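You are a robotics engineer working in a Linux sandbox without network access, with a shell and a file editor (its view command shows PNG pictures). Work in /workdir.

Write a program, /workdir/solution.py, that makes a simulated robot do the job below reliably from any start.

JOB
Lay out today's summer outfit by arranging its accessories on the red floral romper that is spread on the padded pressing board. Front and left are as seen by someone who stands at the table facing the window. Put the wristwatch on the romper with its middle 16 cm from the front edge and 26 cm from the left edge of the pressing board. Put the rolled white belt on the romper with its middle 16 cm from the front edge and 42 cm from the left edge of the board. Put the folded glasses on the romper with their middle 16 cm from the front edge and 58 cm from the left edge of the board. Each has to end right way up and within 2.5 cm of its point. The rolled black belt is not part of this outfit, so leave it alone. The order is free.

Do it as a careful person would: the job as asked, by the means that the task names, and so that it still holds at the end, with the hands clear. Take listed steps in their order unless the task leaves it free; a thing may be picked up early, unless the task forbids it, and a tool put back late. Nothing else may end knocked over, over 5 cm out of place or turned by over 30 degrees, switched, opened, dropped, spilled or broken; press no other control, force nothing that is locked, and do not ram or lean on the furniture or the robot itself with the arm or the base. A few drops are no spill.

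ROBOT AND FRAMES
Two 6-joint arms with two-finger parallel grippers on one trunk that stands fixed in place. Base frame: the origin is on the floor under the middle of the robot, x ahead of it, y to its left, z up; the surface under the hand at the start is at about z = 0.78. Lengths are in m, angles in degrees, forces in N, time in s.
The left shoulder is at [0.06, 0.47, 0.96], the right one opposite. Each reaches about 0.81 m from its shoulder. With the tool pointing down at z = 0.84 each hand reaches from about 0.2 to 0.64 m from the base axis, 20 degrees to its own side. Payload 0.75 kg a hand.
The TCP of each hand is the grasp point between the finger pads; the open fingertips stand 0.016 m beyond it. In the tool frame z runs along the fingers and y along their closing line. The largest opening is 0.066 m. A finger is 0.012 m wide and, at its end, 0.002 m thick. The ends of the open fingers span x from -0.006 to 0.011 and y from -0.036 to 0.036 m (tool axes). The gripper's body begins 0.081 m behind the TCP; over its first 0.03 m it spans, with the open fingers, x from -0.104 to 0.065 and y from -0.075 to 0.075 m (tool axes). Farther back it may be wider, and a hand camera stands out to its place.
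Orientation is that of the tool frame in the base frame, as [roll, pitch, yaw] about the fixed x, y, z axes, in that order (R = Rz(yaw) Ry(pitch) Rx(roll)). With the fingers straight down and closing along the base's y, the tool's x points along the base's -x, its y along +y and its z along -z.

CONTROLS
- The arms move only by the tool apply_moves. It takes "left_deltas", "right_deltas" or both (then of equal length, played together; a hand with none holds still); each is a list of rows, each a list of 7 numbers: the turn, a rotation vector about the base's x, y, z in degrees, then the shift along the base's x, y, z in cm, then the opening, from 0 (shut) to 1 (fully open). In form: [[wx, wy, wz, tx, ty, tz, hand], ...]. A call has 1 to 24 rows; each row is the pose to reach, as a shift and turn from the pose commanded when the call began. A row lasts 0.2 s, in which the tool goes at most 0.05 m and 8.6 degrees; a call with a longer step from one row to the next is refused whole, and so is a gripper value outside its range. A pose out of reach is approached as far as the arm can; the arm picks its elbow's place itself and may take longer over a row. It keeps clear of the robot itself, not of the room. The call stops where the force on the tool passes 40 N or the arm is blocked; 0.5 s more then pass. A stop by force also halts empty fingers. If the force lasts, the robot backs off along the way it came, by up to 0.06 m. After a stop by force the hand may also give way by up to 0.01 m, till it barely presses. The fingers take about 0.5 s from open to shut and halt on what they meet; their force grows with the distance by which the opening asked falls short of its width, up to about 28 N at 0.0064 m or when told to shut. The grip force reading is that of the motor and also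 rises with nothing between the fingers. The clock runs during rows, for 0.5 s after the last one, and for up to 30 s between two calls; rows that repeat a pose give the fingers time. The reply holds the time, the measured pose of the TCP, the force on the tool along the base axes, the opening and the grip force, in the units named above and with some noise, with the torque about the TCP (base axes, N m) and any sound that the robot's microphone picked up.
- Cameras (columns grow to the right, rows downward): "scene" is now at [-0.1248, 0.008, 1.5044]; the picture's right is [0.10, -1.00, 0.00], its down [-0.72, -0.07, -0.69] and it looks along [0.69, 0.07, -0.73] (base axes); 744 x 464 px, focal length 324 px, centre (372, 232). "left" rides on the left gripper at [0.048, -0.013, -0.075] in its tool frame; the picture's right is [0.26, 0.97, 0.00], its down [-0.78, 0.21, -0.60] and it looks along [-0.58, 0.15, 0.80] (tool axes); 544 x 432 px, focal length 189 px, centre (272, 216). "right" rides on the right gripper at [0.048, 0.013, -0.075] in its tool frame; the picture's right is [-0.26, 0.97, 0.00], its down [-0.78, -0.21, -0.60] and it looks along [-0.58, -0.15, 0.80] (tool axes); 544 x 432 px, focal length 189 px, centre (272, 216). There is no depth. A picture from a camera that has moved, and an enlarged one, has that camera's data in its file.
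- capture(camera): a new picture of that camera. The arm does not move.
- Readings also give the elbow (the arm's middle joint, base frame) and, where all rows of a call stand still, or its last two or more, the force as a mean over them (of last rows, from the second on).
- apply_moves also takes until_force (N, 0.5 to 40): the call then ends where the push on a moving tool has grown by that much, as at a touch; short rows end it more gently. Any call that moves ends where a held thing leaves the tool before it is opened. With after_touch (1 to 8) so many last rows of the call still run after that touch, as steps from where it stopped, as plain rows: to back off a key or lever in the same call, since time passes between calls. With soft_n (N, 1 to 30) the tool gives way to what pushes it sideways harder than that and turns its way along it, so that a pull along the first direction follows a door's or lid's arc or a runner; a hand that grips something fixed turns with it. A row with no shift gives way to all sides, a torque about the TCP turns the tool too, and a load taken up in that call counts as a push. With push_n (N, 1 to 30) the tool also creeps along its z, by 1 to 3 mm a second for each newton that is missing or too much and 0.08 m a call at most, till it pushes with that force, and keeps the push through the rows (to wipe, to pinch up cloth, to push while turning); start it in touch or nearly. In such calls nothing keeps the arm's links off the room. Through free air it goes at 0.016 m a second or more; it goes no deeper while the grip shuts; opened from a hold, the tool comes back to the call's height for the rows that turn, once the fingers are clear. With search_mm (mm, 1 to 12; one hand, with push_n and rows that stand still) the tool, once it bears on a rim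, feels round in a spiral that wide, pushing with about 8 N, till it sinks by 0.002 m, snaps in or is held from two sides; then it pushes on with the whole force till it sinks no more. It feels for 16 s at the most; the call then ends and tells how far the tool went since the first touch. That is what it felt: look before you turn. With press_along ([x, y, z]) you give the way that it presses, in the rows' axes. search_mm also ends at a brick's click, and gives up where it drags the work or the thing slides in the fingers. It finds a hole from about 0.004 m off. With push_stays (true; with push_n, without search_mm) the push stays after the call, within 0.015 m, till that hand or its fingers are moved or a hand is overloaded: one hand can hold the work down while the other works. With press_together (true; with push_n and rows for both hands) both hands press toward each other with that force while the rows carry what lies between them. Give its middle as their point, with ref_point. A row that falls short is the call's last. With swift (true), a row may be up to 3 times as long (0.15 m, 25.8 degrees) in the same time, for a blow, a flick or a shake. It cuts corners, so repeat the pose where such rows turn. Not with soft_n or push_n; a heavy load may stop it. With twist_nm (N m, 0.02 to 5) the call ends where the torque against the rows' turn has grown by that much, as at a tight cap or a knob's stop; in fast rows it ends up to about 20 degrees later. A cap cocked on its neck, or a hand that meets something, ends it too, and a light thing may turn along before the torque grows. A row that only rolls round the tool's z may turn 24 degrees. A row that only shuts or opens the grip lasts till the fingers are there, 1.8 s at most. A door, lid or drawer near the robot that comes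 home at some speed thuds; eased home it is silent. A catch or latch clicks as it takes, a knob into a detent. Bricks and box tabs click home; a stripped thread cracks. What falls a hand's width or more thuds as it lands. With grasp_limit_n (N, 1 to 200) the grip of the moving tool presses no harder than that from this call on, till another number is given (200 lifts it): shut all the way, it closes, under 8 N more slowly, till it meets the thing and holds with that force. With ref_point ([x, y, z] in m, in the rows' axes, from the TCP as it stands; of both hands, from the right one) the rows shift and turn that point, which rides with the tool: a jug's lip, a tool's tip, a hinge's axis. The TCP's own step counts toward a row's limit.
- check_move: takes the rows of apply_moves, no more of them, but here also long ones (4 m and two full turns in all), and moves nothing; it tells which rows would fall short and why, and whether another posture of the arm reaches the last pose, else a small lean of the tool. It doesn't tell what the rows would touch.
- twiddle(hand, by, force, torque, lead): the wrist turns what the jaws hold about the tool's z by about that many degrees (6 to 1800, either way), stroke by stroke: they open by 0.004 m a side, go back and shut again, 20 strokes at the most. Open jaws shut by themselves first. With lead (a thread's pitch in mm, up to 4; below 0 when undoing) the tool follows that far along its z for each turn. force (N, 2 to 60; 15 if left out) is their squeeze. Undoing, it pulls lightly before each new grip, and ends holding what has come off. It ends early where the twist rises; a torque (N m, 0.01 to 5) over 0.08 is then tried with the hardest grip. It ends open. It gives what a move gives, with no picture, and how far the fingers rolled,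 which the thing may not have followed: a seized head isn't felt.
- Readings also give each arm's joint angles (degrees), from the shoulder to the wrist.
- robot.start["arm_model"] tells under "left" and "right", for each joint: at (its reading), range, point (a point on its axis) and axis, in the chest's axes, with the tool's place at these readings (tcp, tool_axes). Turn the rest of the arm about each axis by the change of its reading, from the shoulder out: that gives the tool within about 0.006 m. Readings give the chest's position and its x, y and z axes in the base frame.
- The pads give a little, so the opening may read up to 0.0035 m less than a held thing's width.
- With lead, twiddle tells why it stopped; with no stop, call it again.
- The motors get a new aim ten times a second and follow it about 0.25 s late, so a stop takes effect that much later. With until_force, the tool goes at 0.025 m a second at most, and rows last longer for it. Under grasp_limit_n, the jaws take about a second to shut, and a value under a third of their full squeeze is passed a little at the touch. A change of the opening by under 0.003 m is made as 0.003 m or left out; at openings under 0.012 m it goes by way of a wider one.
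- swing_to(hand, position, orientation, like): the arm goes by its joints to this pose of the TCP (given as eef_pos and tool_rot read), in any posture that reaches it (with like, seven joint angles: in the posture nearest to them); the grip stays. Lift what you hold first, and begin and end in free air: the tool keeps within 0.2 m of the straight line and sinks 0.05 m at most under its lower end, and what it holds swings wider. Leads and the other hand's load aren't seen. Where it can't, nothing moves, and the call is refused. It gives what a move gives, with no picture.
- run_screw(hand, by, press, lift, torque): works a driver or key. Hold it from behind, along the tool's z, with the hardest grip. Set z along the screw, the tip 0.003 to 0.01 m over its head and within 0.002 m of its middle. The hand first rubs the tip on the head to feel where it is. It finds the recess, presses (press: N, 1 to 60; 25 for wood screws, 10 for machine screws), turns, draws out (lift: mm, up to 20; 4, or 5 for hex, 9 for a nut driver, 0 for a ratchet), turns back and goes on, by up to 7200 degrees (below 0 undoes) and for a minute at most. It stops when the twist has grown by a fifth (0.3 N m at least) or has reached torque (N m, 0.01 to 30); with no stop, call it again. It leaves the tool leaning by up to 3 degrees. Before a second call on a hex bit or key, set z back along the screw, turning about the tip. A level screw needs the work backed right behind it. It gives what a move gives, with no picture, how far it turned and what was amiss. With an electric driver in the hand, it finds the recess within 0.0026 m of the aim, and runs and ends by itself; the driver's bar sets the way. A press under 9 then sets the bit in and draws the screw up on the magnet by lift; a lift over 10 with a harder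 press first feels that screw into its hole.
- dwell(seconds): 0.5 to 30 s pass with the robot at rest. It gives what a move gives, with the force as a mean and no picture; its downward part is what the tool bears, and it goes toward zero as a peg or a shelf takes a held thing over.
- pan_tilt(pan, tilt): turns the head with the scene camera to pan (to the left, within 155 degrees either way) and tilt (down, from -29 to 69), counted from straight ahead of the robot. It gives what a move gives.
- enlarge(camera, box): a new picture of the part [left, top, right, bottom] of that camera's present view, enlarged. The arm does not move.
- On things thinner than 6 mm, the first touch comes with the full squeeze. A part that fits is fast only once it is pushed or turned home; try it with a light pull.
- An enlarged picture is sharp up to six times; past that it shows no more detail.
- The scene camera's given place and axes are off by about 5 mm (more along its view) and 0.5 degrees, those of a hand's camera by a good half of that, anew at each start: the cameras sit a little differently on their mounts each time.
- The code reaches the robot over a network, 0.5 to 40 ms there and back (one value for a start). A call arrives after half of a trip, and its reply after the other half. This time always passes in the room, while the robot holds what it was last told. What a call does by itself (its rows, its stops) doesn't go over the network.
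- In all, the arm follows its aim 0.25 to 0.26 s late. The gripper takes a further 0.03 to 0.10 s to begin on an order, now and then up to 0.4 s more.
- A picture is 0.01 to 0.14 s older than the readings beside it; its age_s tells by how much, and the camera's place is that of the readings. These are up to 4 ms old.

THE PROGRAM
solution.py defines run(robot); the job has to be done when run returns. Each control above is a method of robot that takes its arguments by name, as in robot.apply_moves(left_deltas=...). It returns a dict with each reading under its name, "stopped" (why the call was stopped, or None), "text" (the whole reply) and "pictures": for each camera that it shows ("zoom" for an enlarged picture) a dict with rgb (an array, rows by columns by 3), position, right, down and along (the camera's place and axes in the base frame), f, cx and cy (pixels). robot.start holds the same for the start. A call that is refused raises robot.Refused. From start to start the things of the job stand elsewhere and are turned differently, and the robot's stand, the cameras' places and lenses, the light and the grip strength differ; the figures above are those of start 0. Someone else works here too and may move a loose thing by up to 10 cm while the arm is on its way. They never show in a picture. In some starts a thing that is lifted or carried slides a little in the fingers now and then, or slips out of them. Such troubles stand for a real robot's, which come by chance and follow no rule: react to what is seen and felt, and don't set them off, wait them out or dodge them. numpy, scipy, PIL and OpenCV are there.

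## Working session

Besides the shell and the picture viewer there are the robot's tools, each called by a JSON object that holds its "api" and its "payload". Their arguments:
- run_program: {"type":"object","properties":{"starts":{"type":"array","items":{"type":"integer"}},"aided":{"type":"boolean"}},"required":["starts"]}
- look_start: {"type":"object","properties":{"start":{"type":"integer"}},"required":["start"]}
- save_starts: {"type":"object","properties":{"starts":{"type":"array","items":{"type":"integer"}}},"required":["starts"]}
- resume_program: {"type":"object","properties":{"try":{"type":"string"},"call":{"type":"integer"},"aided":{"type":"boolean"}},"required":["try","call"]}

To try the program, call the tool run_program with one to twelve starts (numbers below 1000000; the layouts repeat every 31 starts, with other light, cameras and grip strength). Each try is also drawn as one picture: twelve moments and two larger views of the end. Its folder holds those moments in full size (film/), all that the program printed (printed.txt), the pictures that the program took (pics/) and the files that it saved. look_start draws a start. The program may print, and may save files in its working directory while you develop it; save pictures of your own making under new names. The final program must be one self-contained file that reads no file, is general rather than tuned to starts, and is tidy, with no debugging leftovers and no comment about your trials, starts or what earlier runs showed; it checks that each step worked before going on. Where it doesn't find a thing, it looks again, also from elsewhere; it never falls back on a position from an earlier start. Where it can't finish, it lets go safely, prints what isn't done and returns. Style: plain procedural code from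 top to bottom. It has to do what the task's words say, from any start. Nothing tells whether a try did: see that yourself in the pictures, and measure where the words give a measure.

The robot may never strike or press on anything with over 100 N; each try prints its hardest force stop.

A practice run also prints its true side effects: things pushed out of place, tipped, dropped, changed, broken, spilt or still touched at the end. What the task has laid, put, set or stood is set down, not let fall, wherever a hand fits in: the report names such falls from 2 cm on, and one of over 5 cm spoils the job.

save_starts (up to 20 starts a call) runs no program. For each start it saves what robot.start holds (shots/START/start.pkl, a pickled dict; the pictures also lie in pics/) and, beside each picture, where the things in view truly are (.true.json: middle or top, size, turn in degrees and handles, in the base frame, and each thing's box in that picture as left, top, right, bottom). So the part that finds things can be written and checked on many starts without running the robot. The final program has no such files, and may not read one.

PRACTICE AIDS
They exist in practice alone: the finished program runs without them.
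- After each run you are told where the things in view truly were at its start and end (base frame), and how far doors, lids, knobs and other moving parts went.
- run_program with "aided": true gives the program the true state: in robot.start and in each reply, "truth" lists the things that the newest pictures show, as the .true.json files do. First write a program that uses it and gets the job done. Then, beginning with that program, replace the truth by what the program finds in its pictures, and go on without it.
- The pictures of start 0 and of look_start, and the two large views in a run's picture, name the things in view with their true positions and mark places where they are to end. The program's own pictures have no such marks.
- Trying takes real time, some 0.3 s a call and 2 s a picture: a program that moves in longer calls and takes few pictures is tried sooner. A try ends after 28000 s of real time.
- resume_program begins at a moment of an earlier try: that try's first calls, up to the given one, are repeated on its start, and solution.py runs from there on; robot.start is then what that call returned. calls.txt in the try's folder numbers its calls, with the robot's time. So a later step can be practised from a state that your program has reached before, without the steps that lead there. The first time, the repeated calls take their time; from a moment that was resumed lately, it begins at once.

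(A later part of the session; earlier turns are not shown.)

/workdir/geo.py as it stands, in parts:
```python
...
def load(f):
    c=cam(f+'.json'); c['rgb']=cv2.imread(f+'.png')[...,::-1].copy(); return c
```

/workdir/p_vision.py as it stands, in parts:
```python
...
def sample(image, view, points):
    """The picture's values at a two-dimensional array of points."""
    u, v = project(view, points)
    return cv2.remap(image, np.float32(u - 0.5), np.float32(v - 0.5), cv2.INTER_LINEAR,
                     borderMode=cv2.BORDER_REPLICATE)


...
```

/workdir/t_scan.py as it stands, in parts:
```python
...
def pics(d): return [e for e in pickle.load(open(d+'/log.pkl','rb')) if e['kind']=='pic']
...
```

```bash
cd /workdir && ls && cat p_vision.py
```

```text
dump.py
geo.py
gfit.py
gfit2.py
kin.py
lib_aided.py
p_vision.py
pics
runs
sheet.py
shots
solution.py
start0
t_fing.py
t_fing2.py
t_fit.py
t_scan.py
tri.py
views.pkl
import cv2
import numpy as np
from scipy.spatial import cKDTree
from scipy.spatial.transform import Rotation

# Lengths are in metres, angles in degrees.  A thing's pose is (x, y, z, yaw): the middle of
# its outline, the height of the surface that it lies on and its turn about the vertical.

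TABLE = 0.780
BOARD = 0.792
CLOTH = 0.794
BOARD_WIDTH = 0.84
UP = np.array([0.0, 0.0, 1.0])


# ---------------------------------------------------------------- shapes of the things

def turn(axis, degrees):
    return Rotation.from_euler(axis, degrees, degrees=True)


def path(corners, spacing=0.003):
    """Evenly spaced points along a line through corners that are given in millimetres."""
    corners = np.array(corners, float) / 1000
    run = np.r_[0, np.cumsum(np.linalg.norm(np.diff(corners, axis=0), axis=1))]
    at = np.linspace(0, run[-1], int(run[-1] / spacing) + 2)
    return np.stack([np.interp(at, run, corners[:, k]) for k in range(3)], -1)


def arc(centre, radius, angles):
    """Level points round a centre; the radius may change from point to point."""
    a = np.radians(angles)
    return np.array(centre) + np.stack([radius * np.cos(a), radius * np.sin(a), 0 * a], -1)


def rings(centre, radii, count):
    return np.vstack([arc(centre, r, np.arange(count) * 360 / count) for r in radii])


COIL = np.array([-0.0196, 0.001, 0.038])
BUCKLE = path([(27, -10.5, 36), (56, 4, 36), (59, 4, 30), (59, 4, 4)])
DIAL = np.array([0.0, 0.0, 0.0095])


def spiral(first, last, count, outward=0.0):
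    """Points on the upper edge of the rolled belt, by the angle from its buckle end."""
    angles = np.linspace(first, last, count)
    return arc(COIL, 0.0436 - 0.0052 * angles / 360 + outward, -angles)


def strap(across):
    return np.vstack([path([(26 * s, y, 4), (104 * s, y, 2)], 0.008) for s in (-1, 1) for y in across])


def lens_rim(side):
    a = np.linspace(0, 2 * np.pi, 25)
    u, v = [np.sign(w) * np.abs(w) ** 0.8 for w in (np.cos(a), np.sin(a))]
    return path(np.stack([33.3 * side + 26 * u, -13 + 7.3 * v, 20 + 18 * v], -1), 0.005)


FRAME = np.vstack([
    lens_rim(1), lens_rim(-1), path([(-8, -8.5, 31), (8, -8.5, 31)]),
    path([(61, -7.5, 32.5), (67, -4.5, 30), (65, 8, 25.5), (-35, 21, 18.5), (-56, 16, 2.5)]),
    path([(-61, -7.5, 32.5), (-67, -4.5, 31), (-65, 2.5, 29), (39, 14, 18.5), (57, 9.5, 2.5)])])

# How each thing looks: rows of (feature map, points on the thing, weight).
BELT_ROUGH = [
    ('stripes', rings(COIL, (0.027, 0.036), 14), 0.5), ('stripes', rings(COIL, (0.012, 0.051), 14), -0.5),
    ('grey', rings(COIL, (0.027, 0.036), 14), 0.5), ('grey', rings(COIL, (0.056,), 14), -0.5)]
BELT_FINE = [
    ('white', spiral(5, 1530, 150), 1.0), ('white', spiral(5, 1170, 110, -0.0026), -0.8),
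    ('white', spiral(5, 355, 30, 0.0026), -0.2),
    ('white', spiral(2, 30, 8), 0.15), ('white', spiral(-30, -2, 8), -0.15), ('wire', BUCKLE, 0.3)]
WATCH_ROUGH = [
    ('odd', strap((0,)), 0.6), ('odd', strap((-19, 19)), -0.6),
    ('white', rings(DIAL, (0.003, 0.009), 8), 0.6), ('white', rings(DIAL, (0.025,), 16), -0.6)]
WATCH_FINE = [
    ('odd', strap((-6, 6)), 0.4), ('odd', strap((-13, 13)), -0.4),
    ('white', rings(DIAL, (0.0158,), 40), 0.7), ('white', rings(DIAL, (0.0176,), 40), -0.7)]
GLASSES_ROUGH = [('wire', FRAME[::2], 1.0)]
GLASSES_FINE = [('wire', FRAME, 1.0)]

LOOKS = {'watch': (WATCH_ROUGH, WATCH_FINE), 'belt': (BELT_ROUGH, BELT_FINE), 'glasses': (GLASSES_ROUGH, GLASSES_FINE)}
HEART = {'watch': DIAL, 'belt': COIL, 'glasses': np.array([0.0, 0.0, 0.022])}


def placed(points, pose):
    return turn('z', pose[3]).apply(points) + pose[:3]


# ---------------------------------------------------------------- pictures

def project(view, points):
    """Pixel columns and rows of points of the base frame."""
    ray = np.asarray(points) - view['position']
    depth = np.maximum(ray @ view['along'], 1e-3)
    return (view['cx'] + view['f'] * (ray @ view['right']) / depth,
            view['cy'] + view['f'] * (ray @ view['down']) / depth)


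def sample(image, view, points):
    """The picture's values at a two-dimensional array of points."""
    u, v = project(view, points)
    return cv2.remap(image, np.float32(u - 0.5), np.float32(v - 0.5), cv2.INTER_LINEAR,
                     borderMode=cv2.BORDER_REPLICATE)


def pixels_per_mm(view, point):
    return view['f'] / max((np.asarray(point) - view['position']) @ view['along'], 0.05) / 1000


def blur(image, sigma):
    return cv2.GaussianBlur(image, (0, 0), max(sigma, 0.3))


def log_colour(rgb):
    return np.log(blur(rgb.astype(np.float32), 0.6) + 12)


def features(view, point):
    """Maps that hardly depend on the light, scaled for things near the given point."""
    mm = pixels_per_mm(view, point)
    colour = log_colour(view['rgb'])
    white = colour.min(2)
    small = cv2.resize(view['rgb'], None, fx=min(1, 1 / mm), fy=min(1, 1 / mm), interpolation=cv2.INTER_AREA)
    ground = cv2.resize(cv2.medianBlur(small, 2 * int(26 * min(1, mm)) + 1), white.shape[::-1])
    change = colour - log_colour(ground)
    light = change.mean(2)
    tint = np.linalg.norm(change - light[..., None], axis=2)
    odd = np.minimum(np.hypot(1.1 * light, 4 * tint), 1)
    ripple = np.sqrt(blur((white - blur(white, 1.5 * mm)) ** 2, 1.5 * mm))
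    return {'white': white, 'odd': odd, 'wire': odd - blur(odd, 6 * mm),
            'stripes': np.minimum(ripple / 0.15, 1), 'grey': np.exp(white - colour.max(2))}


def fit(view, maps, stages, pose, pivot, spread, mm):
    """Shift (x, y, z) and turn (about x, y, z) a model till it best matches the maps.

    Returns the six changes and the match.  `spread` is how far each change is expected to go.
    """
    rng = np.random.default_rng(0)
    spread = np.array(spread, float)
    pivot = placed(pivot, pose)
    mean, cov = np.zeros(6), np.eye(6)
    for terms, sigma, rounds in stages:
        soft = {name: blur(maps[name], sigma * mm) for name in {t[0] for t in terms}}
        arms = [placed(points, pose) - pivot for _, points, _ in terms]
        cov = 2 * cov + 0.01 * np.eye(6)
        for _ in range(rounds):
            trial = rng.multivariate_normal(mean, cov, 400)
            trial[0] = mean
            change = trial * spread
            axes = Rotation.from_rotvec(change[:, 3:], degrees=True).as_matrix().transpose(0, 2, 1)
            match = sum(weight * sample(soft[name], view, arm @ axes + pivot + change[:, None, :3]).mean(1)
                        for (name, _, weight), arm in zip(terms, arms))
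            best = np.argsort(0.002 * (trial ** 2).sum(1) - match)[:40]
            cov = 0.3 * cov + 0.7 * (trial[best] - mean).T @ (trial[best] - mean) / len(best)
            mean = trial[best].mean(0)
    return change[best[0]], float(match[best[0]])


def scan(view, maps, terms, low, high, surface, yaws, count, step=0.003):
    """The best few poses of a model lying on a level surface between two corners."""
    pad = int(0.13 / step)
    xs, ys = [np.arange(low[k] - pad * step, high[k] + pad * step, step) for k in (0, 1)]
    grid = np.stack(np.meshgrid(xs, ys, [surface], indexing='ij'), -1)[:, :, 0]
    rows, columns = len(xs) - 2 * pad, len(ys) - 2 * pad
    mm = pixels_per_mm(view, grid.mean((0, 1)))
    soft = {name: blur(maps[name], 2 * mm) for name in {t[0] for t in terms}}
    layers = {}
    match = np.zeros((len(yaws), rows, columns), np.float32)
    for k, yaw in enumerate(yaws):
        for name, points, weight in terms:
            for i, j, level in np.rint(turn('z', yaw).apply(points) / step).astype(int):
                if (name, level) not in layers:
                    layers[name, level] = sample(soft[name], view, grid + level * step * UP)
                match[k] += weight / len(points) * layers[name, level][pad + i:, pad + j:][:rows, :columns]
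    found, best, gap = [], match.max(0), int(0.03 / step)
    for _ in range(count):
        i, j = np.unravel_index(best.argmax(), best.shape)
        found.append((float(best[i, j]), np.array([xs[pad + i], ys[pad + j], surface, yaws[match[:, i, j].argmax()]])))
        best[max(i - gap, 0):i + gap, max(j - gap, 0):j + gap] = -9
    return found
```

```bash
cd /workdir && cat lib_aided.py solution.py sheet.py t_scan.py t_fit.py t_fing.py t_fing2.py geo.py kin.py
```

```text
import numpy as np, pickle
from scipy.spatial.transform import Rotation as Rot
np.set_printoptions(precision=4,suppress=True,linewidth=170)
LOG=[]
R0=Rot.from_matrix(np.diag([-1.,1,-1]))
def ori(az,lean): return Rot.from_euler('z',az,degrees=True)*Rot.from_euler('y',-lean,degrees=True)*R0
S={}
def pose(h):
    r=S['r']; return np.array(r[h+'_eef_pos']),Rot.from_euler('xyz',r[h+'_tool_rot'],degrees=True)
def init(robot):
    S['robot']=robot; S['r']=robot.start
    for h in('left','right'): S[h]=pose(h); S[h+'g']=1.
def send(h,p,R,g=None,step=0.03,hold=0,tag='',**kw):
    p0,r0=S[h]; g=S[h+'g'] if g is None else g
    w=(R*r0.inv()).as_rotvec(degrees=True); d=np.array(p)-p0
    n=int(max(1,np.ceil(max(np.linalg.norm(d)/step,np.linalg.norm(w)/7))))
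    n=min(n,24-hold)
    rows=[[*(w*k/n),*(d*100*k/n),g] for k in range(1,n+1)]
    rows+=[rows[-1]]*hold
    r=S['robot'].apply_moves(**{h+'_deltas':[[float(x) for x in q] for q in rows]},**kw)
    S['r']=r; S[h]=(np.array(p),R); S[h+'g']=g
    q,Q=pose(h)
    if r['stopped']: print('STOP',r['stopped']); S[h]=(q,Q)
    print(f"{tag:8s} t={r['time']:.1f} {h[0]} aim",np.array(p),'err',np.round((q-p)*1000,1),np.round((Q*R.inv()).as_rotvec(degrees=True),1),'F',r[h+'_ft_force'],'o',r[h+'_opening'],r[h+'_grasp_force'],[l for l in r['text'].split('\n') if 'sound' in l or 'short' in l])
    LOG.append(dict(kind='move',tag=tag,h=h,p=np.array(p),R=R.as_matrix(),r={k:v for k,v in r.items() if k!='pictures'}))
    return r
def go(h,p,R,g=None,tol=0.002,n=4,step=0.03,tag=''):
    send(h,p,R,g,step,tag=tag)
    for i in range(n):
        q,Q=pose(h); e=np.array(p)-q
        if np.linalg.norm(e)<tol: break
        send(h,S[h][0]+e,R*Q.inv()*S[h][1],tag=' fix')
def shot(c,tag=''):
    r=S['robot'].capture(camera=c)
    LOG.append(dict(kind='pic',tag=tag,c=c,pic=r['pictures'][c],truth=r.get('truth'),r={k:v for k,v in S['r'].items() if k!='pictures'}))
    return r
def proj(p,P):
    d=np.array(P)-p['position']; z=d@p['along']
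    return np.array([p['cx']+p['f']*(d@p['right'])/z,p['cy']+p['f']*(d@p['down'])/z])
def zoom(P,tag='',w=60):
    p=S['robot'].start['pictures']['scene']; c=proj(p,P)
    r=S['robot'].enlarge(camera='scene',box=[int(c[0]-w),int(c[1]-w*.62),int(c[0]+w),int(c[1]+w*.62)])
    LOG.append(dict(kind='pic',tag=tag,c='zoom',pic=r['pictures']['zoom'],truth=r.get('truth'),r={k:v for k,v in S['r'].items() if k!='pictures'}))
def tr(r,name,h=None):
    for t in r['truth']:
        if t['name']==name:
            if h: 
                q,Q=pose(h); print('   TRUE',name,t['centre'],t['yaw'],t['tilt'],t['foot_top_z'],'in tool',Q.inv().apply(np.array(t['centre'])-q),'rel',np.array(t['centre'])-q)
            return t
import numpy as np, pickle
from scipy.spatial.transform import Rotation as Rot
np.set_printoptions(precision=4,suppress=True,linewidth=170)
LOG=[]
R0=Rot.from_matrix(np.diag([-1.,1,-1]))
def ori(az,lean): return Rot.from_euler('z',az,degrees=True)*Rot.from_euler('y',-lean,degrees=True)*R0
S={}
def pose(h):
    r=S['r']; return np.array(r[h+'_eef_pos']),Rot.from_euler('xyz',r[h+'_tool_rot'],degrees=True)
def init(robot):
    S['robot']=robot; S['r']=robot.start
    for h in('left','right'): S[h]=pose(h); S[h+'g']=1.
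def send(h,p,R,g=None,step=0.03,hold=0,tag='',**kw):
    p0,r0=S[h]; g=S[h+'g'] if g is None else g
    w=(R*r0.inv()).as_rotvec(degrees=True); d=np.array(p)-p0
    n=int(max(1,np.ceil(max(np.linalg.norm(d)/step,np.linalg.norm(w)/7))))
    n=min(n,24-hold)
    rows=[[*(w*k/n),*(d*100*k/n),g] for k in range(1,n+1)]
    rows+=[rows[-1]]*hold
    r=S['robot'].apply_moves(**{h+'_deltas':[[float(x) for x in q] for q in rows]},**kw)
    S['r']=r; S[h]=(np.array(p),R); S[h+'g']=g
    q,Q=pose(h)
    if r['stopped']: print('STOP',r['stopped']); S[h]=(q,Q)
    print(f"{tag:8s} t={r['time']:.1f} {h[0]} aim",np.array(p),'err',np.round((q-p)*1000,1),np.round((Q*R.inv()).as_rotvec(degrees=True),1),'F',r[h+'_ft_force'],'o',r[h+'_opening'],r[h+'_grasp_force'],[l for l in r['text'].split('\n') if 'sound' in l or 'short' in l])
    LOG.append(dict(kind='move',tag=tag,h=h,p=np.array(p),R=R.as_matrix(),r={k:v for k,v in r.items() if k!='pictures'}))
    return r
def go(h,p,R,g=None,tol=0.002,n=4,step=0.03,tag=''):
    send(h,p,R,g,step,tag=tag)
    for i in range(n):
        q,Q=pose(h); e=np.array(p)-q
        if np.linalg.norm(e)<tol: break
        send(h,S[h][0]+e,R*Q.inv()*S[h][1],tag=' fix')
def shot(c,tag=''):
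    r=S['robot'].capture(camera=c)
    LOG.append(dict(kind='pic',tag=tag,c=c,pic=r['pictures'][c],truth=r.get('truth'),r={k:v for k,v in S['r'].items() if k!='pictures'}))
    return r
def proj(p,P):
    d=np.array(P)-p['position']; z=d@p['along']
    return np.array([p['cx']+p['f']*(d@p['right'])/z,p['cy']+p['f']*(d@p['down'])/z])
def zoom(P,tag='',w=60):
    p=S['robot'].start['pictures']['scene']; c=proj(p,P)
    r=S['robot'].enlarge(camera='scene',box=[int(c[0]-w),int(c[1]-w*.62),int(c[0]+w),int(c[1]+w*.62)])
    LOG.append(dict(kind='pic',tag=tag,c='zoom',pic=r['pictures']['zoom'],truth=r.get('truth'),r={k:v for k,v in S['r'].items() if k!='pictures'}))
def tr(r,name,h=None):
    for t in r['truth']:
        if t['name']==name:
            if h: 
                q,Q=pose(h); print('   TRUE',name,t['centre'],t['yaw'],t['tilt'],t['foot_top_z'],'in tool',Q.inv().apply(np.array(t['centre'])-q),'rel',np.array(t['centre'])-q)
            return t
def box(p,c,half,hz=0.02):
    P=np.array([[c[0]+a*half[0],c[1]+b*half[1],c[2]+k*hz] for a in(-1,1) for b in(-1,1) for k in(-1,1)])
    uv=np.array([proj(p,q) for q in P]); H,W=p['rgb'].shape[:2]
    return [int(max(0,uv[:,0].min())),int(max(0,uv[:,1].min())),int(min(W,uv[:,0].max())),int(min(H,uv[:,1].max()))]
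def en(cam,b,tag):
    r=S['robot'].enlarge(camera=cam,box=b)
    LOG.append(dict(kind='pic',tag=tag,c=cam,pic=r['pictures']['zoom'],truth=r.get('truth'),r={k:v for k,v in S['r'].items() if k!='pictures'}))
    return r
def run(robot):
    init(robot); s=robot.start
    T={t['name']:np.array(t['centre']) for t in s['truth']}
    try:
        send('left',[0.3,0.47,1.02],ori(0,0),1,step=.045); send('right',[0.3,-0.47,1.02],ori(0,0),1,step=.045)
        r=robot.pan_tilt(pan=-4,tilt=52); print(r['pictures'].keys())
        p=shot('scene','wide')['pictures']['scene']
        for y in(0.22,-0.3): en('scene',box(p,[0.45,y,0.79],[0.28,0.3],0),'tile')
        for n in('white belt','rolled belt','folded glasses','wristwatch'):
            en('scene',box(p,T[n],[.09,.09] if n!='wristwatch' else [.13,.13]),n)
        for h in('left','right'): en(h,[150,110,390,300],'fingers')
        for h,n,R,off,g in(('left','wristwatch',ori(-90,35),[0,0,.014],.85),('right','white belt',ori(20,30),[-.03,.026,.022],.73),('right','folded glasses',Rot.from_euler('x',-20,degrees=True)*ori(0,18),[0,0,.008],.85)):
            for up in(0.06,0.03):
                a=T[n]+off-R.apply([0,0,up])+[0,0,.008]
                if up>.05: send(h,a+[0,0,.04],R,g,step=.045)
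                go(h,a,R,g,n=0)
                r=shot(h,n+' wide')
                for t in r['truth']: T[t['name']]=np.array(t['centre'])
                en(h,[140,40,400,250],n)
            send(h,a+[0,0,.07],R,g)
    finally:
        pickle.dump(LOG,open('log.pkl','wb'))
import sys,pickle
from PIL import Image,ImageDraw
L=[e for e in pickle.load(open(sys.argv[1]+'/log.pkl','rb')) if e['kind']=='pic']
if len(sys.argv)==2:
    print([(i,e['c'],e['tag']) for i,e in enumerate(L)]); sys.exit()
idx=[int(a) for a in sys.argv[2].split(',')]
W,H=(520,380) if len(sys.argv)<4 else (int(sys.argv[3]),int(int(sys.argv[3])*.7))
nc=3 if W<600 else 2
m=Image.new('RGB',(W*min(nc,len(idx)),H*((len(idx)+nc-1)//nc)))
for j,i in enumerate(idx):
    im=Image.fromarray(L[i]['pic']['rgb']); im.thumbnail((W,H)); ImageDraw.Draw(im).text((3,3),f"{i} {L[i]['tag']}",fill=(0,255,0))
    m.paste(im,((j%nc)*W,(j//nc)*H))
m.save('pics/a.png')
import pickle,glob,sys,time
from p_vision import *
np.set_printoptions(precision=3,suppress=True,linewidth=170)
def pics(d): return [e for e in pickle.load(open(d+'/log.pkl','rb')) if e['kind']=='pic']
NM={'watch':'wristwatch','belt':'white belt','glasses':'folded glasses'}
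if __name__=='__main__':
  for d in sorted(glob.glob('runs/006*')):
    L=pics(d); T={t['name']:t for e in L[:7] for t in e['truth']}; t0=time.time(); out=d[9:]
    M=[features(L[1+k]['pic'],[.4,y,.79]) for k,y in enumerate((.22,-.3))]
    for n in LOOKS:
        c=[]
        for k,y in enumerate((.22,-.3)):
            c+=scan(L[1+k]['pic'],M[k],LOOKS[n][0],[.2,y-.27],[.7,y+.27],TABLE,{'belt':[0],'watch':range(0,180,6),'glasses':range(0,360,8)}[n],3)
        c.sort(key=lambda a:-a[0])
        out+=f' | {n} '+' '.join(f"{s:.2f}{'*' if np.linalg.norm(p[:2]-T[NM[n]]['centre'][:2])<.025 else ''}" for s,p in c[:4])
    print(out,round(time.time()-t0,1))
from t_scan import *
from PIL import Image
def stages(n):
    r,f=LOOKS[n]
    return [(r,2.5,5),(r+f,1.0,6),(f,0.4,8)]
def moved(P,pose,n,ch):
    pv=placed(HEART[n],pose); return Rotation.from_rotvec(ch[3:],degrees=True).apply(placed(P,pose)-pv)+pv+ch[:3]
def draw(view,n,pose,ch,size=300):
    P=np.vstack([p for _,p,w in LOOKS[n][1] if w>0]); u,v=project(view,moved(P,pose,n,ch))
    s=size/view['rgb'].shape[1]; im=cv2.resize(view['rgb'],None,fx=s,fy=s,interpolation=cv2.INTER_AREA)
    for a,b in zip(u,v):
        if abs(a)<3e3 and abs(b)<3e3: cv2.circle(im,(int(a*s),int(b*s)),0,(0,255,0),-1)
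    return np.pad(im,((0,int(size*.8)-im.shape[0]),(0,0),(0,0)))
def tp(e,n,L=None):
    t=[t for t in e['truth'] if t['name']==NM.get(n,n)][0]
    return np.array([*t['centre'][:2],TABLE,t['yaw']])
if __name__=='__main__':
  rows=[]
  for d in sorted(glob.glob('runs/006*')):
    L=pics(d); t0=time.time(); out=d[9:]; row=[]
    if sys.argv[1]=='scene':
      for i,n,nn in((3,'belt','belt'),(4,'belt','rolled belt'),(5,'glasses','glasses'),(6,'watch','watch')):
        v=L[i]['pic']; pose=tp(L[i],nn); c=placed(HEART[n],pose); M=features(v,c)
        p0=scan(v,M,LOOKS[n][0],pose[:2]-.03,pose[:2]+.03,TABLE,{'belt':[0],'watch':range(0,180,6),'glasses':range(0,360,8)}[n],1)[0][1]
        ch,s=fit(v,M,stages(n),p0,HEART[n],[.003,.003,.003,.3,.3,20 if n=='belt' else 4],pixels_per_mm(v,c))
        out+=f' | {n[0]} {s:.2f} {np.round((placed(HEART[n],p0)+ch[:3]-c)*1000).astype(int)} {p0[3]+ch[5]:.0f}'
    else:
      for i,n in((10,'watch'),(12,'watch'),(14,'belt'),(16,'belt'),(18,'glasses'),(20,'glasses')):
        v=L[i if n!='glasses' else i-1]['pic']; pose=tp(L[i],n); c=placed(HEART[n],pose); M=features(v,c)
        ch,s=fit(v,M,stages(n),pose+[.008,-.008,0,0],HEART[n],[.008,.008,.005,3,3,3],pixels_per_mm(v,c)); ch[:2]+=[.008,-.008]
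        out+=f'|{s:.2f} '+','.join(f'{x:.0f}' for x in ch*[1000,1000,1000,1,1,1]).ljust(20)
        row.append(draw(v,n,pose,ch,260))
      rows.append(np.hstack(row))
    print(out,round(time.time()-t0,1))
  if rows: Image.fromarray(np.vstack(rows[:5])).save('pics/a.png');Image.fromarray(np.vstack(rows[5:])).save('pics/b.png')
from t_scan import *
from PIL import Image
from scipy.optimize import minimize
def toolview(p,r,h):
    Q=Rotation.from_euler('xyz',r[h+'_tool_rot'],degrees=True).inv()
    return dict(p,position=Q.apply(p['position']-r[h+'_eef_pos']),**{k:Q.apply(p[k]) for k in('right','down','along')})
D=[]
for d in sorted(glob.glob('runs/006*')):
    L=pics(d)
    for i,h in((7,'left'),(8,'right')):
        v=toolview(L[i]['pic'],L[i]['r'],h); D.append((v,h))
def terms(m):
    xa,xb,s1,s2,s3,th=m; on=[];off=[]
    for s in(-1,1):
        edges=[[(xb-s1*22,33*s,-6),(xb,33*s,16)],[(xb,33*s,16),(xa,33*s,16)],[(xa,(33+th)*s,16),(xa+s2*18,(33+th+s3*18)*s,-2)]]
        for e in edges:
            P=path(e,0.001)[1:-1]; n=np.cross(P[-1]-P[0],P[0]-[.048,0,-.075])*s; n*=0.0005/np.linalg.norm(n)
            on.append(P+n); off.append(P-n)
    return [('b',np.vstack(on),SG),('b',np.vstack(off),-SG)]
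SG=1
M=[{'b':np.log(blur(v['rgb'].max(2).astype(np.float32),1)+12)} for v,h in D]
m=np.array([11,-.5,.17,.3,.5,1.])
SG=np.sign(sum(w*sample(blur(mm['b'],8),v,P[None]).mean() for (v,h),mm in zip(D,M) for _,P,w in terms(m)));print(SG)
for it in range(3):
    C=[fit(v,mm,[(terms(m),1.5,5),(terms(m),.3,8)],np.zeros(4),np.zeros(3),[.003,.003,.003,.01,.01,.01],pixels_per_mm(v,[0,0,.01])) for (v,h),mm in zip(D,M)]
    def sc(m):
        return -sum(w*sample(mm['b'],v,(P+c[0][:3])[None]).mean() for (v,h),mm,c in zip(D,M,C) for _,P,w in terms(m))
    o=minimize(lambda x:sc(np.r_[11,x[0],x[1]/10,.3,x[2]/10,x[3]]),[m[1],m[2]*10,m[4]*10,m[5]],method='Nelder-Mead',options=dict(initial_simplex=np.array([m[1],m[2]*10,m[4]*10,m[5]])+np.vstack([np.zeros(4),np.eye(4)*.5]))); x=o.x
    m=np.r_[11,x[0],x[1]/10,.3,x[2]/10,x[3]]; print(m,o.fun/20)
A=np.array([np.r_[c[0][:3]*1000,c[1]] for c in C]); print(np.round(A[::2].T,1),np.round(A[1::2].T,1),A.mean(0),A.std(0),sep='\n')
ims=[]
for (v,h),c in list(zip(D,C))[:8]:
    im=v['rgb'].copy()
    for _,P,w in terms(m):
        for a,b in zip(*project(v,P+c[0][:3])): cv2.circle(im,(int(a),int(b)),1,(0,255,0) if w>0 else (255,0,0),-1)
    ims.append(im[40:330,60:480])
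Image.fromarray(np.vstack([np.hstack(ims[:3]),np.hstack(ims[3:6])])).save('pics/a.png')
exec(open('t_fing.py').read().split('def terms')[0])
R=[]
for v,h in D:
    g=blur(v['rgb'].max(2).astype(np.float32),1); row=[]
    for s in(-1,1):
        u0,v0=project(v,[0.005,0.033*s,0.016]); u0,v0=int(u0),int(v0)
        w=g[v0-75:v0+75,u0-75:u0+75].astype(np.uint8)
        t,m=cv2.threshold(w,0,255,cv2.THRESH_BINARY_INV+cv2.THRESH_OTSU)
        m=cv2.morphologyEx(m,cv2.MORPH_OPEN,np.ones((3,3)))
        c=max(cv2.findContours(m,cv2.RETR_EXTERNAL,cv2.CHAIN_APPROX_NONE)[0],key=cv2.contourArea)
        p=cv2.approxPolyDP(c,2.5,True)[:,0]
        inner=[q for q in p if 3<q[0]<146 and 3<q[1]<146]
        if len(inner)!=2: row+= [np.nan]*4; continue
        for q in sorted(inner,key=lambda q:q[1]):
            d=v['along']+v['right']*(q[0]+u0-74.5-v['cx'])/v['f']+v['down']*(q[1]+v0-74.5-v['cy'])/v['f']
            P=v['position']+d*(0.033*s-v['position'][1])/d[1]; row+=[P[0]*1000,P[2]*1000]
    R.append(row)
R=np.array(R); print(np.round(R,1)); print(np.nanmean(R,0))
import json,numpy as np
def cam(f):
    c=json.load(open(f)); return {k:np.array(v) if isinstance(v,list) else v for k,v in c.items()}
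def back(p,u,v,z):
    d=p['along']+p['right']*(u-p['cx'])/p['f']+p['down']*(v-p['cy'])/p['f']
    return p['position']+d*(z-p['position'][2])/d[2]
if 0:
    np.set_printoptions(precision=4,suppress=True)
    c=cam('runs/003_start0/pics/001_zoom.json')
    for n,u,v,z in [('hole c',406,266,.818),('rear',420,364,.818),('front',410,175,.818),('l',298,260,.818),('r',526,275,.818),('buckle top',380,101,.818),('buckle low',362,150,.78),('hl',347,260,.818),('hr',461,270,.818),('board foot',372,66,.78)]: print(n,back(c,u,v,z))
    c=cam('runs/003_start0/pics/003_zoom.json')
    for n,u,v,z in [('dial',401,242,.79),('tip',115,230,.782),('buckle',694,276,.782),('crown',410,191,.786),('l',352,240,.788),('r',451,245,.788),('s1',300,222,.783),('s2',300,262,.783),('board foot',372,35,.78)]: print(n,back(c,u,v,z))
    c=cam('runs/003_start0/pics/002_zoom.json')
    for n,u,v,z in [('far out',352,90,.815),('far in',400,92,.815),('near',470,412,.815),('bridge',440,245,.812),('tip1',376,412,.785),('tip2',330,138,.785),('black c',632,192,.818)]: print(n,back(c,u,v,z))
import cv2
def proj(p,P):
    d=np.asarray(P,float)-p['position']; z=d@p['along']
    return np.stack([p['cx']+p['f']*(d@p['right'])/z,p['cy']+p['f']*(d@p['down'])/z],-1)
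def ortho(p,c,z,half,res):
    n=int(half/res); g=np.arange(-n,n+1)*res
    X,Y=np.meshgrid(c[0]-g,c[1]-g,indexing='ij')
    uv=proj(p,np.stack([X,Y,np.full_like(X,z)],-1)).astype(np.float32)-0.5
    return cv2.remap(p['rgb'],uv[...,0],uv[...,1],cv2.INTER_CUBIC)
def load(f):
    c=cam(f+'.json'); c['rgb']=cv2.imread(f+'.png')[...,::-1].copy(); return c
import pickle,numpy as np
from scipy.spatial.transform import Rotation as Rot
from scipy.optimize import least_squares
np.set_printoptions(precision=2,suppress=True,linewidth=170)
def fk(m,q):
    R=Rot.identity(); t=np.zeros(3)
    for a,p,d in zip(m['axis'],m['point'],np.array(q)-m['at']):
        a=np.array(a);p=np.array(p)
        if not a.any(): continue
        r=Rot.from_rotvec(a/np.linalg.norm(a)*d,degrees=True)
        t=t+R.apply(p-r.apply(p)); R=R*r
    return R.apply(m['tcp'])+t+[0,0,.96],R*Rot.from_matrix(np.array(m['tool_axes']).T)
def ik(m,p,R,q0):
    def f(q):
        a,A=fk(m,q); return np.r_[(a-p)*1000,(A*R.inv()).as_rotvec()*200,q[2]]
    return least_squares(f,q0).x
if __name__=='__main__':
  M=pickle.load(open('shots/9/start.pkl','rb'))['arm_model']
  for run,hh in(('004_start9','left'),('005_start9','right')):
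    prev=None
    for e in pickle.load(open(f'runs/{run}/log.pkl','rb')):
        if e['kind']=='move' and e['h']==hh:
            q=np.array(e['r'][hh+'_joint angles']); a,A=fk(M[hh],q)
            c=ik(M[hh],e['p'],Rot.from_matrix(e['R']),q)
            i=[0,1,3,4,5,6]
            print(f"{e['tag']:7s}",'fkerr',np.round((a-e['r'][hh+'_eef_pos'])*1000,1),'cmd-q',(c-q)[i],'dq',(q-prev)[i] if prev is not None else '')
            prev=q
```

View /workdir/start0/pics/000_scene.png

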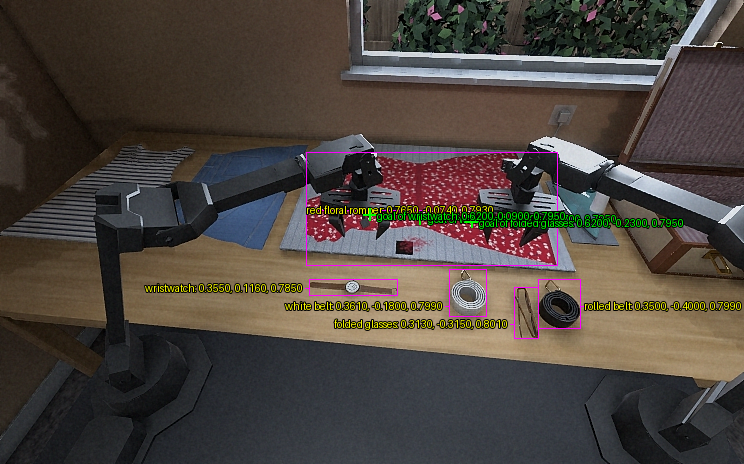

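```bash
cd /workdir && cat > t_ortho.py <<'E'
from t_scan import *
from PIL import Image
rows=[]
for d in sorted(glob.glob('runs/006*')):
    L=pics(d); ims=[]
    for k,(y0,y1) in enumerate(((.5,-.04),(-.04,-.6))):
        xs=np.arange(.80,.40,-.0015); ys=np.arange(y0,y1,-.0015)
        G=np.stack(np.meshgrid(xs,ys,[.786],indexing='ij'),-1)[:,:,0]
        ims.append(sample(L[1+k]['pic']['rgb'],L[1+k]['pic'],G))
    rows.append(np.hstack(ims))
Image.fromarray(np.hstack([np.vstack(rows[:5]),np.vstack(rows[5:])])).save('pics/a.png')
E
python t_ortho.py; python - <<'E'
import json,glob
for i in range(21):
    t=json.load(open(glob.glob(f'/workdir/shots/{i}/pics/*scene*.true.json')[0]))
    t=t if isinstance(t,list) else t.get('things',t)
    if i==0: print(t)
    print(i,[(a['name'][:8],a.get('centre',a.get('top')),a.get('yaw')) for a in t])
E
```

```text
[{'name': 'white belt', 'centre': [0.361, -0.18, 0.799], 'size': [0.124, 0.086, 0.038], 'yaw': 0.0, 'tilt': 1, 'foot_top_z': [0.779, 0.818], 'box': [449, 269, 486, 316]}, {'name': 'red floral romper', 'centre': [0.765, -0.074, 0.793], 'corners': [[1.005, 0.283, 0.793], [0.526, 0.283, 0.793], [0.477, -0.44, 0.793], [1.052, -0.439, 0.793]], 'top_z': 0.796, 'own_corners': [[0.477, -0.44, 0.793], [1.052, -0.439, 0.793], [1.005, 0.283, 0.793], [0.526, 0.283, 0.793]], 'lies_open': 1.0, 'box': [306, 152, 557, 265]}, {'name': 'folded glasses', 'centre': [0.313, -0.315, 0.801], 'size': [0.138, 0.05, 0.041], 'yaw': 0.0, 'tilt': 0, 'foot_top_z': [0.78, 0.821], 'box': [514, 287, 538, 338]}, {'name': 'wristwatch', 'centre': [0.355, 0.116, 0.785], 'size': [0.235, 0.04, 0.01], 'yaw': 90.0, 'tilt': 1, 'foot_top_z': [0.779, 0.791], 'box': [309, 279, 397, 295]}, {'name': 'rolled belt', 'centre': [0.35, -0.4, 0.799], 'size': [0.124, 0.086,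 0.038], 'yaw': 0.0, 'tilt': 1, 'foot_top_z': [0.779, 0.818], 'box': [538, 279, 580, 328]}]
0 [('white be', [0.361, -0.18, 0.799], 0.0), ('red flor', [0.765, -0.074, 0.793], None), ('folded g', [0.313, -0.315, 0.801], 0.0), ('wristwat', [0.355, 0.116, 0.785], 90.0), ('rolled b', [0.35, -0.4, 0.799], 0.0)]
1 [('white be', [0.32, -0.152, 0.799], 0.0), ('red flor', [0.765, -0.074, 0.793], None), ('folded g', [0.362, -0.311, 0.801], 0.0), ('wristwat', [0.306, 0.135, 0.785], 90.0), ('rolled b', [0.35, -0.4, 0.799], 0.0)]
2 [('white be', [0.352, -0.151, 0.799], 0.0), ('red flor', [0.765, -0.074, 0.793], None), ('folded g', [0.357, -0.242, 0.801], 0.0), ('wristwat', [0.365, 0.278, 0.785], 90.0), ('rolled b', [0.35, -0.4, 0.799], 0.0), ('padded p', [0.765, -0.07, 0.786], 0.0)]
3 [('white be', [0.329, -0.135, 0.799], 0.0), ('red flor', [0.765, -0.074, 0.793], None), ('folded g', [0.352, -0.318, 0.801], 0.0), ('wristwat', [0.327, 0.14, 0.785], 90.0), ('rolled b', [0.35, -0.4, 0.799], 0.0), ('iron hea', [0.745, -0.585, 0.865], None), ('iron', [0.73, -0.585, 0.862], 0.0)]
4 [('white be', [0.3, -0.131, 0.799], 0.0), ('red flor', [0.765, -0.074, 0.793], None), ('folded g', [0.374, -0.288, 0.801], 0.0), ('wristwat', [0.324, 0.127, 0.785], 90.0), ('rolled b', [0.35, -0.4, 0.799], 0.0)]
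5 [('white be', [0.369, -0.204, 0.799], 0.0), ('red flor', [0.765, -0.074, 0.793], None), ('folded g', [0.355, -0.315, 0.801], 0.0), ('wristwat', [0.363, 0.159, 0.785], 90.0), ('rolled b', [0.35, -0.4, 0.799], 0.0)]
6 [('white be', [0.311, -0.137, 0.799], 0.0), ('red flor', [0.765, -0.074, 0.793], None), ('folded g', [0.35, -0.252, 0.801], 0.0), ('wristwat', [0.426, 0.118, 0.785], 90.0), ('rolled b', [0.35, -0.4, 0.799], 0.0)]
7 [('white be', [0.355, -0.14, 0.799], 0.0), ('red flor', [0.765, -0.124, 0.793], None), ('folded g', [0.297, -0.321, 0.801], 0.0), ('wristwat', [0.375, 0.199, 0.785], 90.0), ('rolled b', [0.35, -0.45, 0.799], 0.0)]
8 [('white be', [0.353, -0.171, 0.799], 0.0), ('red flor', [0.765, -0.074, 0.793], None), ('folded g', [0.314, -0.283, 0.801], 0.0), ('wristwat', [0.339, 0.205, 0.785], 90.0), ('rolled b', [0.35, -0.4, 0.799], 0.0)]
9 [('white be', [0.302, -0.082, 0.799], 0.0), ('red flor', [0.765, -0.074, 0.793], None), ('folded g', [0.36, -0.219, 0.801], 0.0), ('wristwat', [0.281, 0.151, 0.785], 90.0), ('rolled b', [0.35, -0.4, 0.799], 0.0)]
10 [('white be', [0.385, -0.044, 0.799], 0.0), ('red flor', [0.765, -0.074, 0.793], None), ('folded g', [0.347, -0.32, 0.801], 0.0), ('wristwat', [0.394, 0.247, 0.785], 90.0), ('rolled b', [0.35, -0.4, 0.799], 0.0)]
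11 [('white be', [0.325, -0.079, 0.799], 0.0), ('red flor', [0.765, -0.074, 0.793], None), ('folded g', [0.375, -0.262, 0.801], 0.0), ('wristwat', [0.428, 0.256, 0.785], 90.0), ('rolled b', [0.35, -0.4, 0.799], 0.0)]
12 [('white be', [0.351, -0.118, 0.799], 0.0), ('red flor', [0.765, -0.074, 0.793], None), ('folded g', [0.312, -0.232, 0.801], 0.0), ('wristwat', [0.324, 0.105, 0.785], 90.0), ('rolled b', [0.35, -0.4, 0.799], 0.0)]
13 [('white be', [0.322, -0.059, 0.799], 0.0), ('red flor', [0.765, -0.074, 0.793], None), ('folded g', [0.299, -0.319, 0.801], 0.0), ('wristwat', [0.426, 0.17, 0.785], 90.0), ('rolled b', [0.35, -0.4, 0.799], 0.0)]
14 [('white be', [0.354, -0.19, 0.799], 0.0), ('red flor', [0.765, -0.074, 0.793], None), ('folded g', [0.341, -0.271, 0.801], 0.0), ('wristwat', [0.281, 0.13, 0.785], 90.0), ('rolled b', [0.35, -0.4, 0.799], 0.0)]
15 [('white be', [0.348, -0.11, 0.799], 0.0), ('red flor', [0.765, -0.074, 0.793], None), ('folded g', [0.33, -0.234, 0.801], 0.0), ('wristwat', [0.275, 0.186, 0.785], 90.0), ('rolled b', [0.35, -0.4, 0.799], 0.0)]
16 [('white be', [0.368, -0.141, 0.799], 0.0), ('red flor', [0.765, -0.124, 0.793], None), ('folded g', [0.336, -0.321, 0.801], 0.0), ('wristwat', [0.375, 0.071, 0.785], 90.0), ('rolled b', [0.35, -0.45, 0.799], 0.0), ('padded p', [0.765, -0.12, 0.786], 0.0)]
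17 [('white be', [0.367, -0.149, 0.799], 0.0), ('red flor', [0.765, -0.074, 0.793], None), ('folded g', [0.345, -0.307, 0.801], 0.0), ('wristwat', [0.251, 0.134, 0.785], 90.0), ('rolled b', [0.35, -0.4, 0.799], 0.0)]
18 [('white be', [0.377, -0.088, 0.799], 0.0), ('red flor', [0.765, -0.074, 0.793], None), ('folded g', [0.254, -0.2, 0.801], 0.0), ('wristwat', [0.346, 0.162, 0.785], 90.0), ('rolled b', [0.35, -0.4, 0.799], 0.0)]
19 [('white be', [0.365, -0.116, 0.799], 0.0), ('red flor', [0.765, -0.074, 0.793], None), ('folded g', [0.346, -0.216, 0.801], 0.0), ('wristwat', [0.296, 0.158, 0.785], 90.0), ('rolled b', [0.35, -0.4, 0.799], 0.0)]
20 [('white be', [0.341, -0.09, 0.799], 0.0), ('red flor', [0.765, -0.074, 0.793], None), ('folded g', [0.345, -0.306, 0.801], 0.0), ('wristwat', [0.416, 0.225, 0.785], 90.0), ('rolled b', [0.35, -0.4, 0.799], 0.0)]
```

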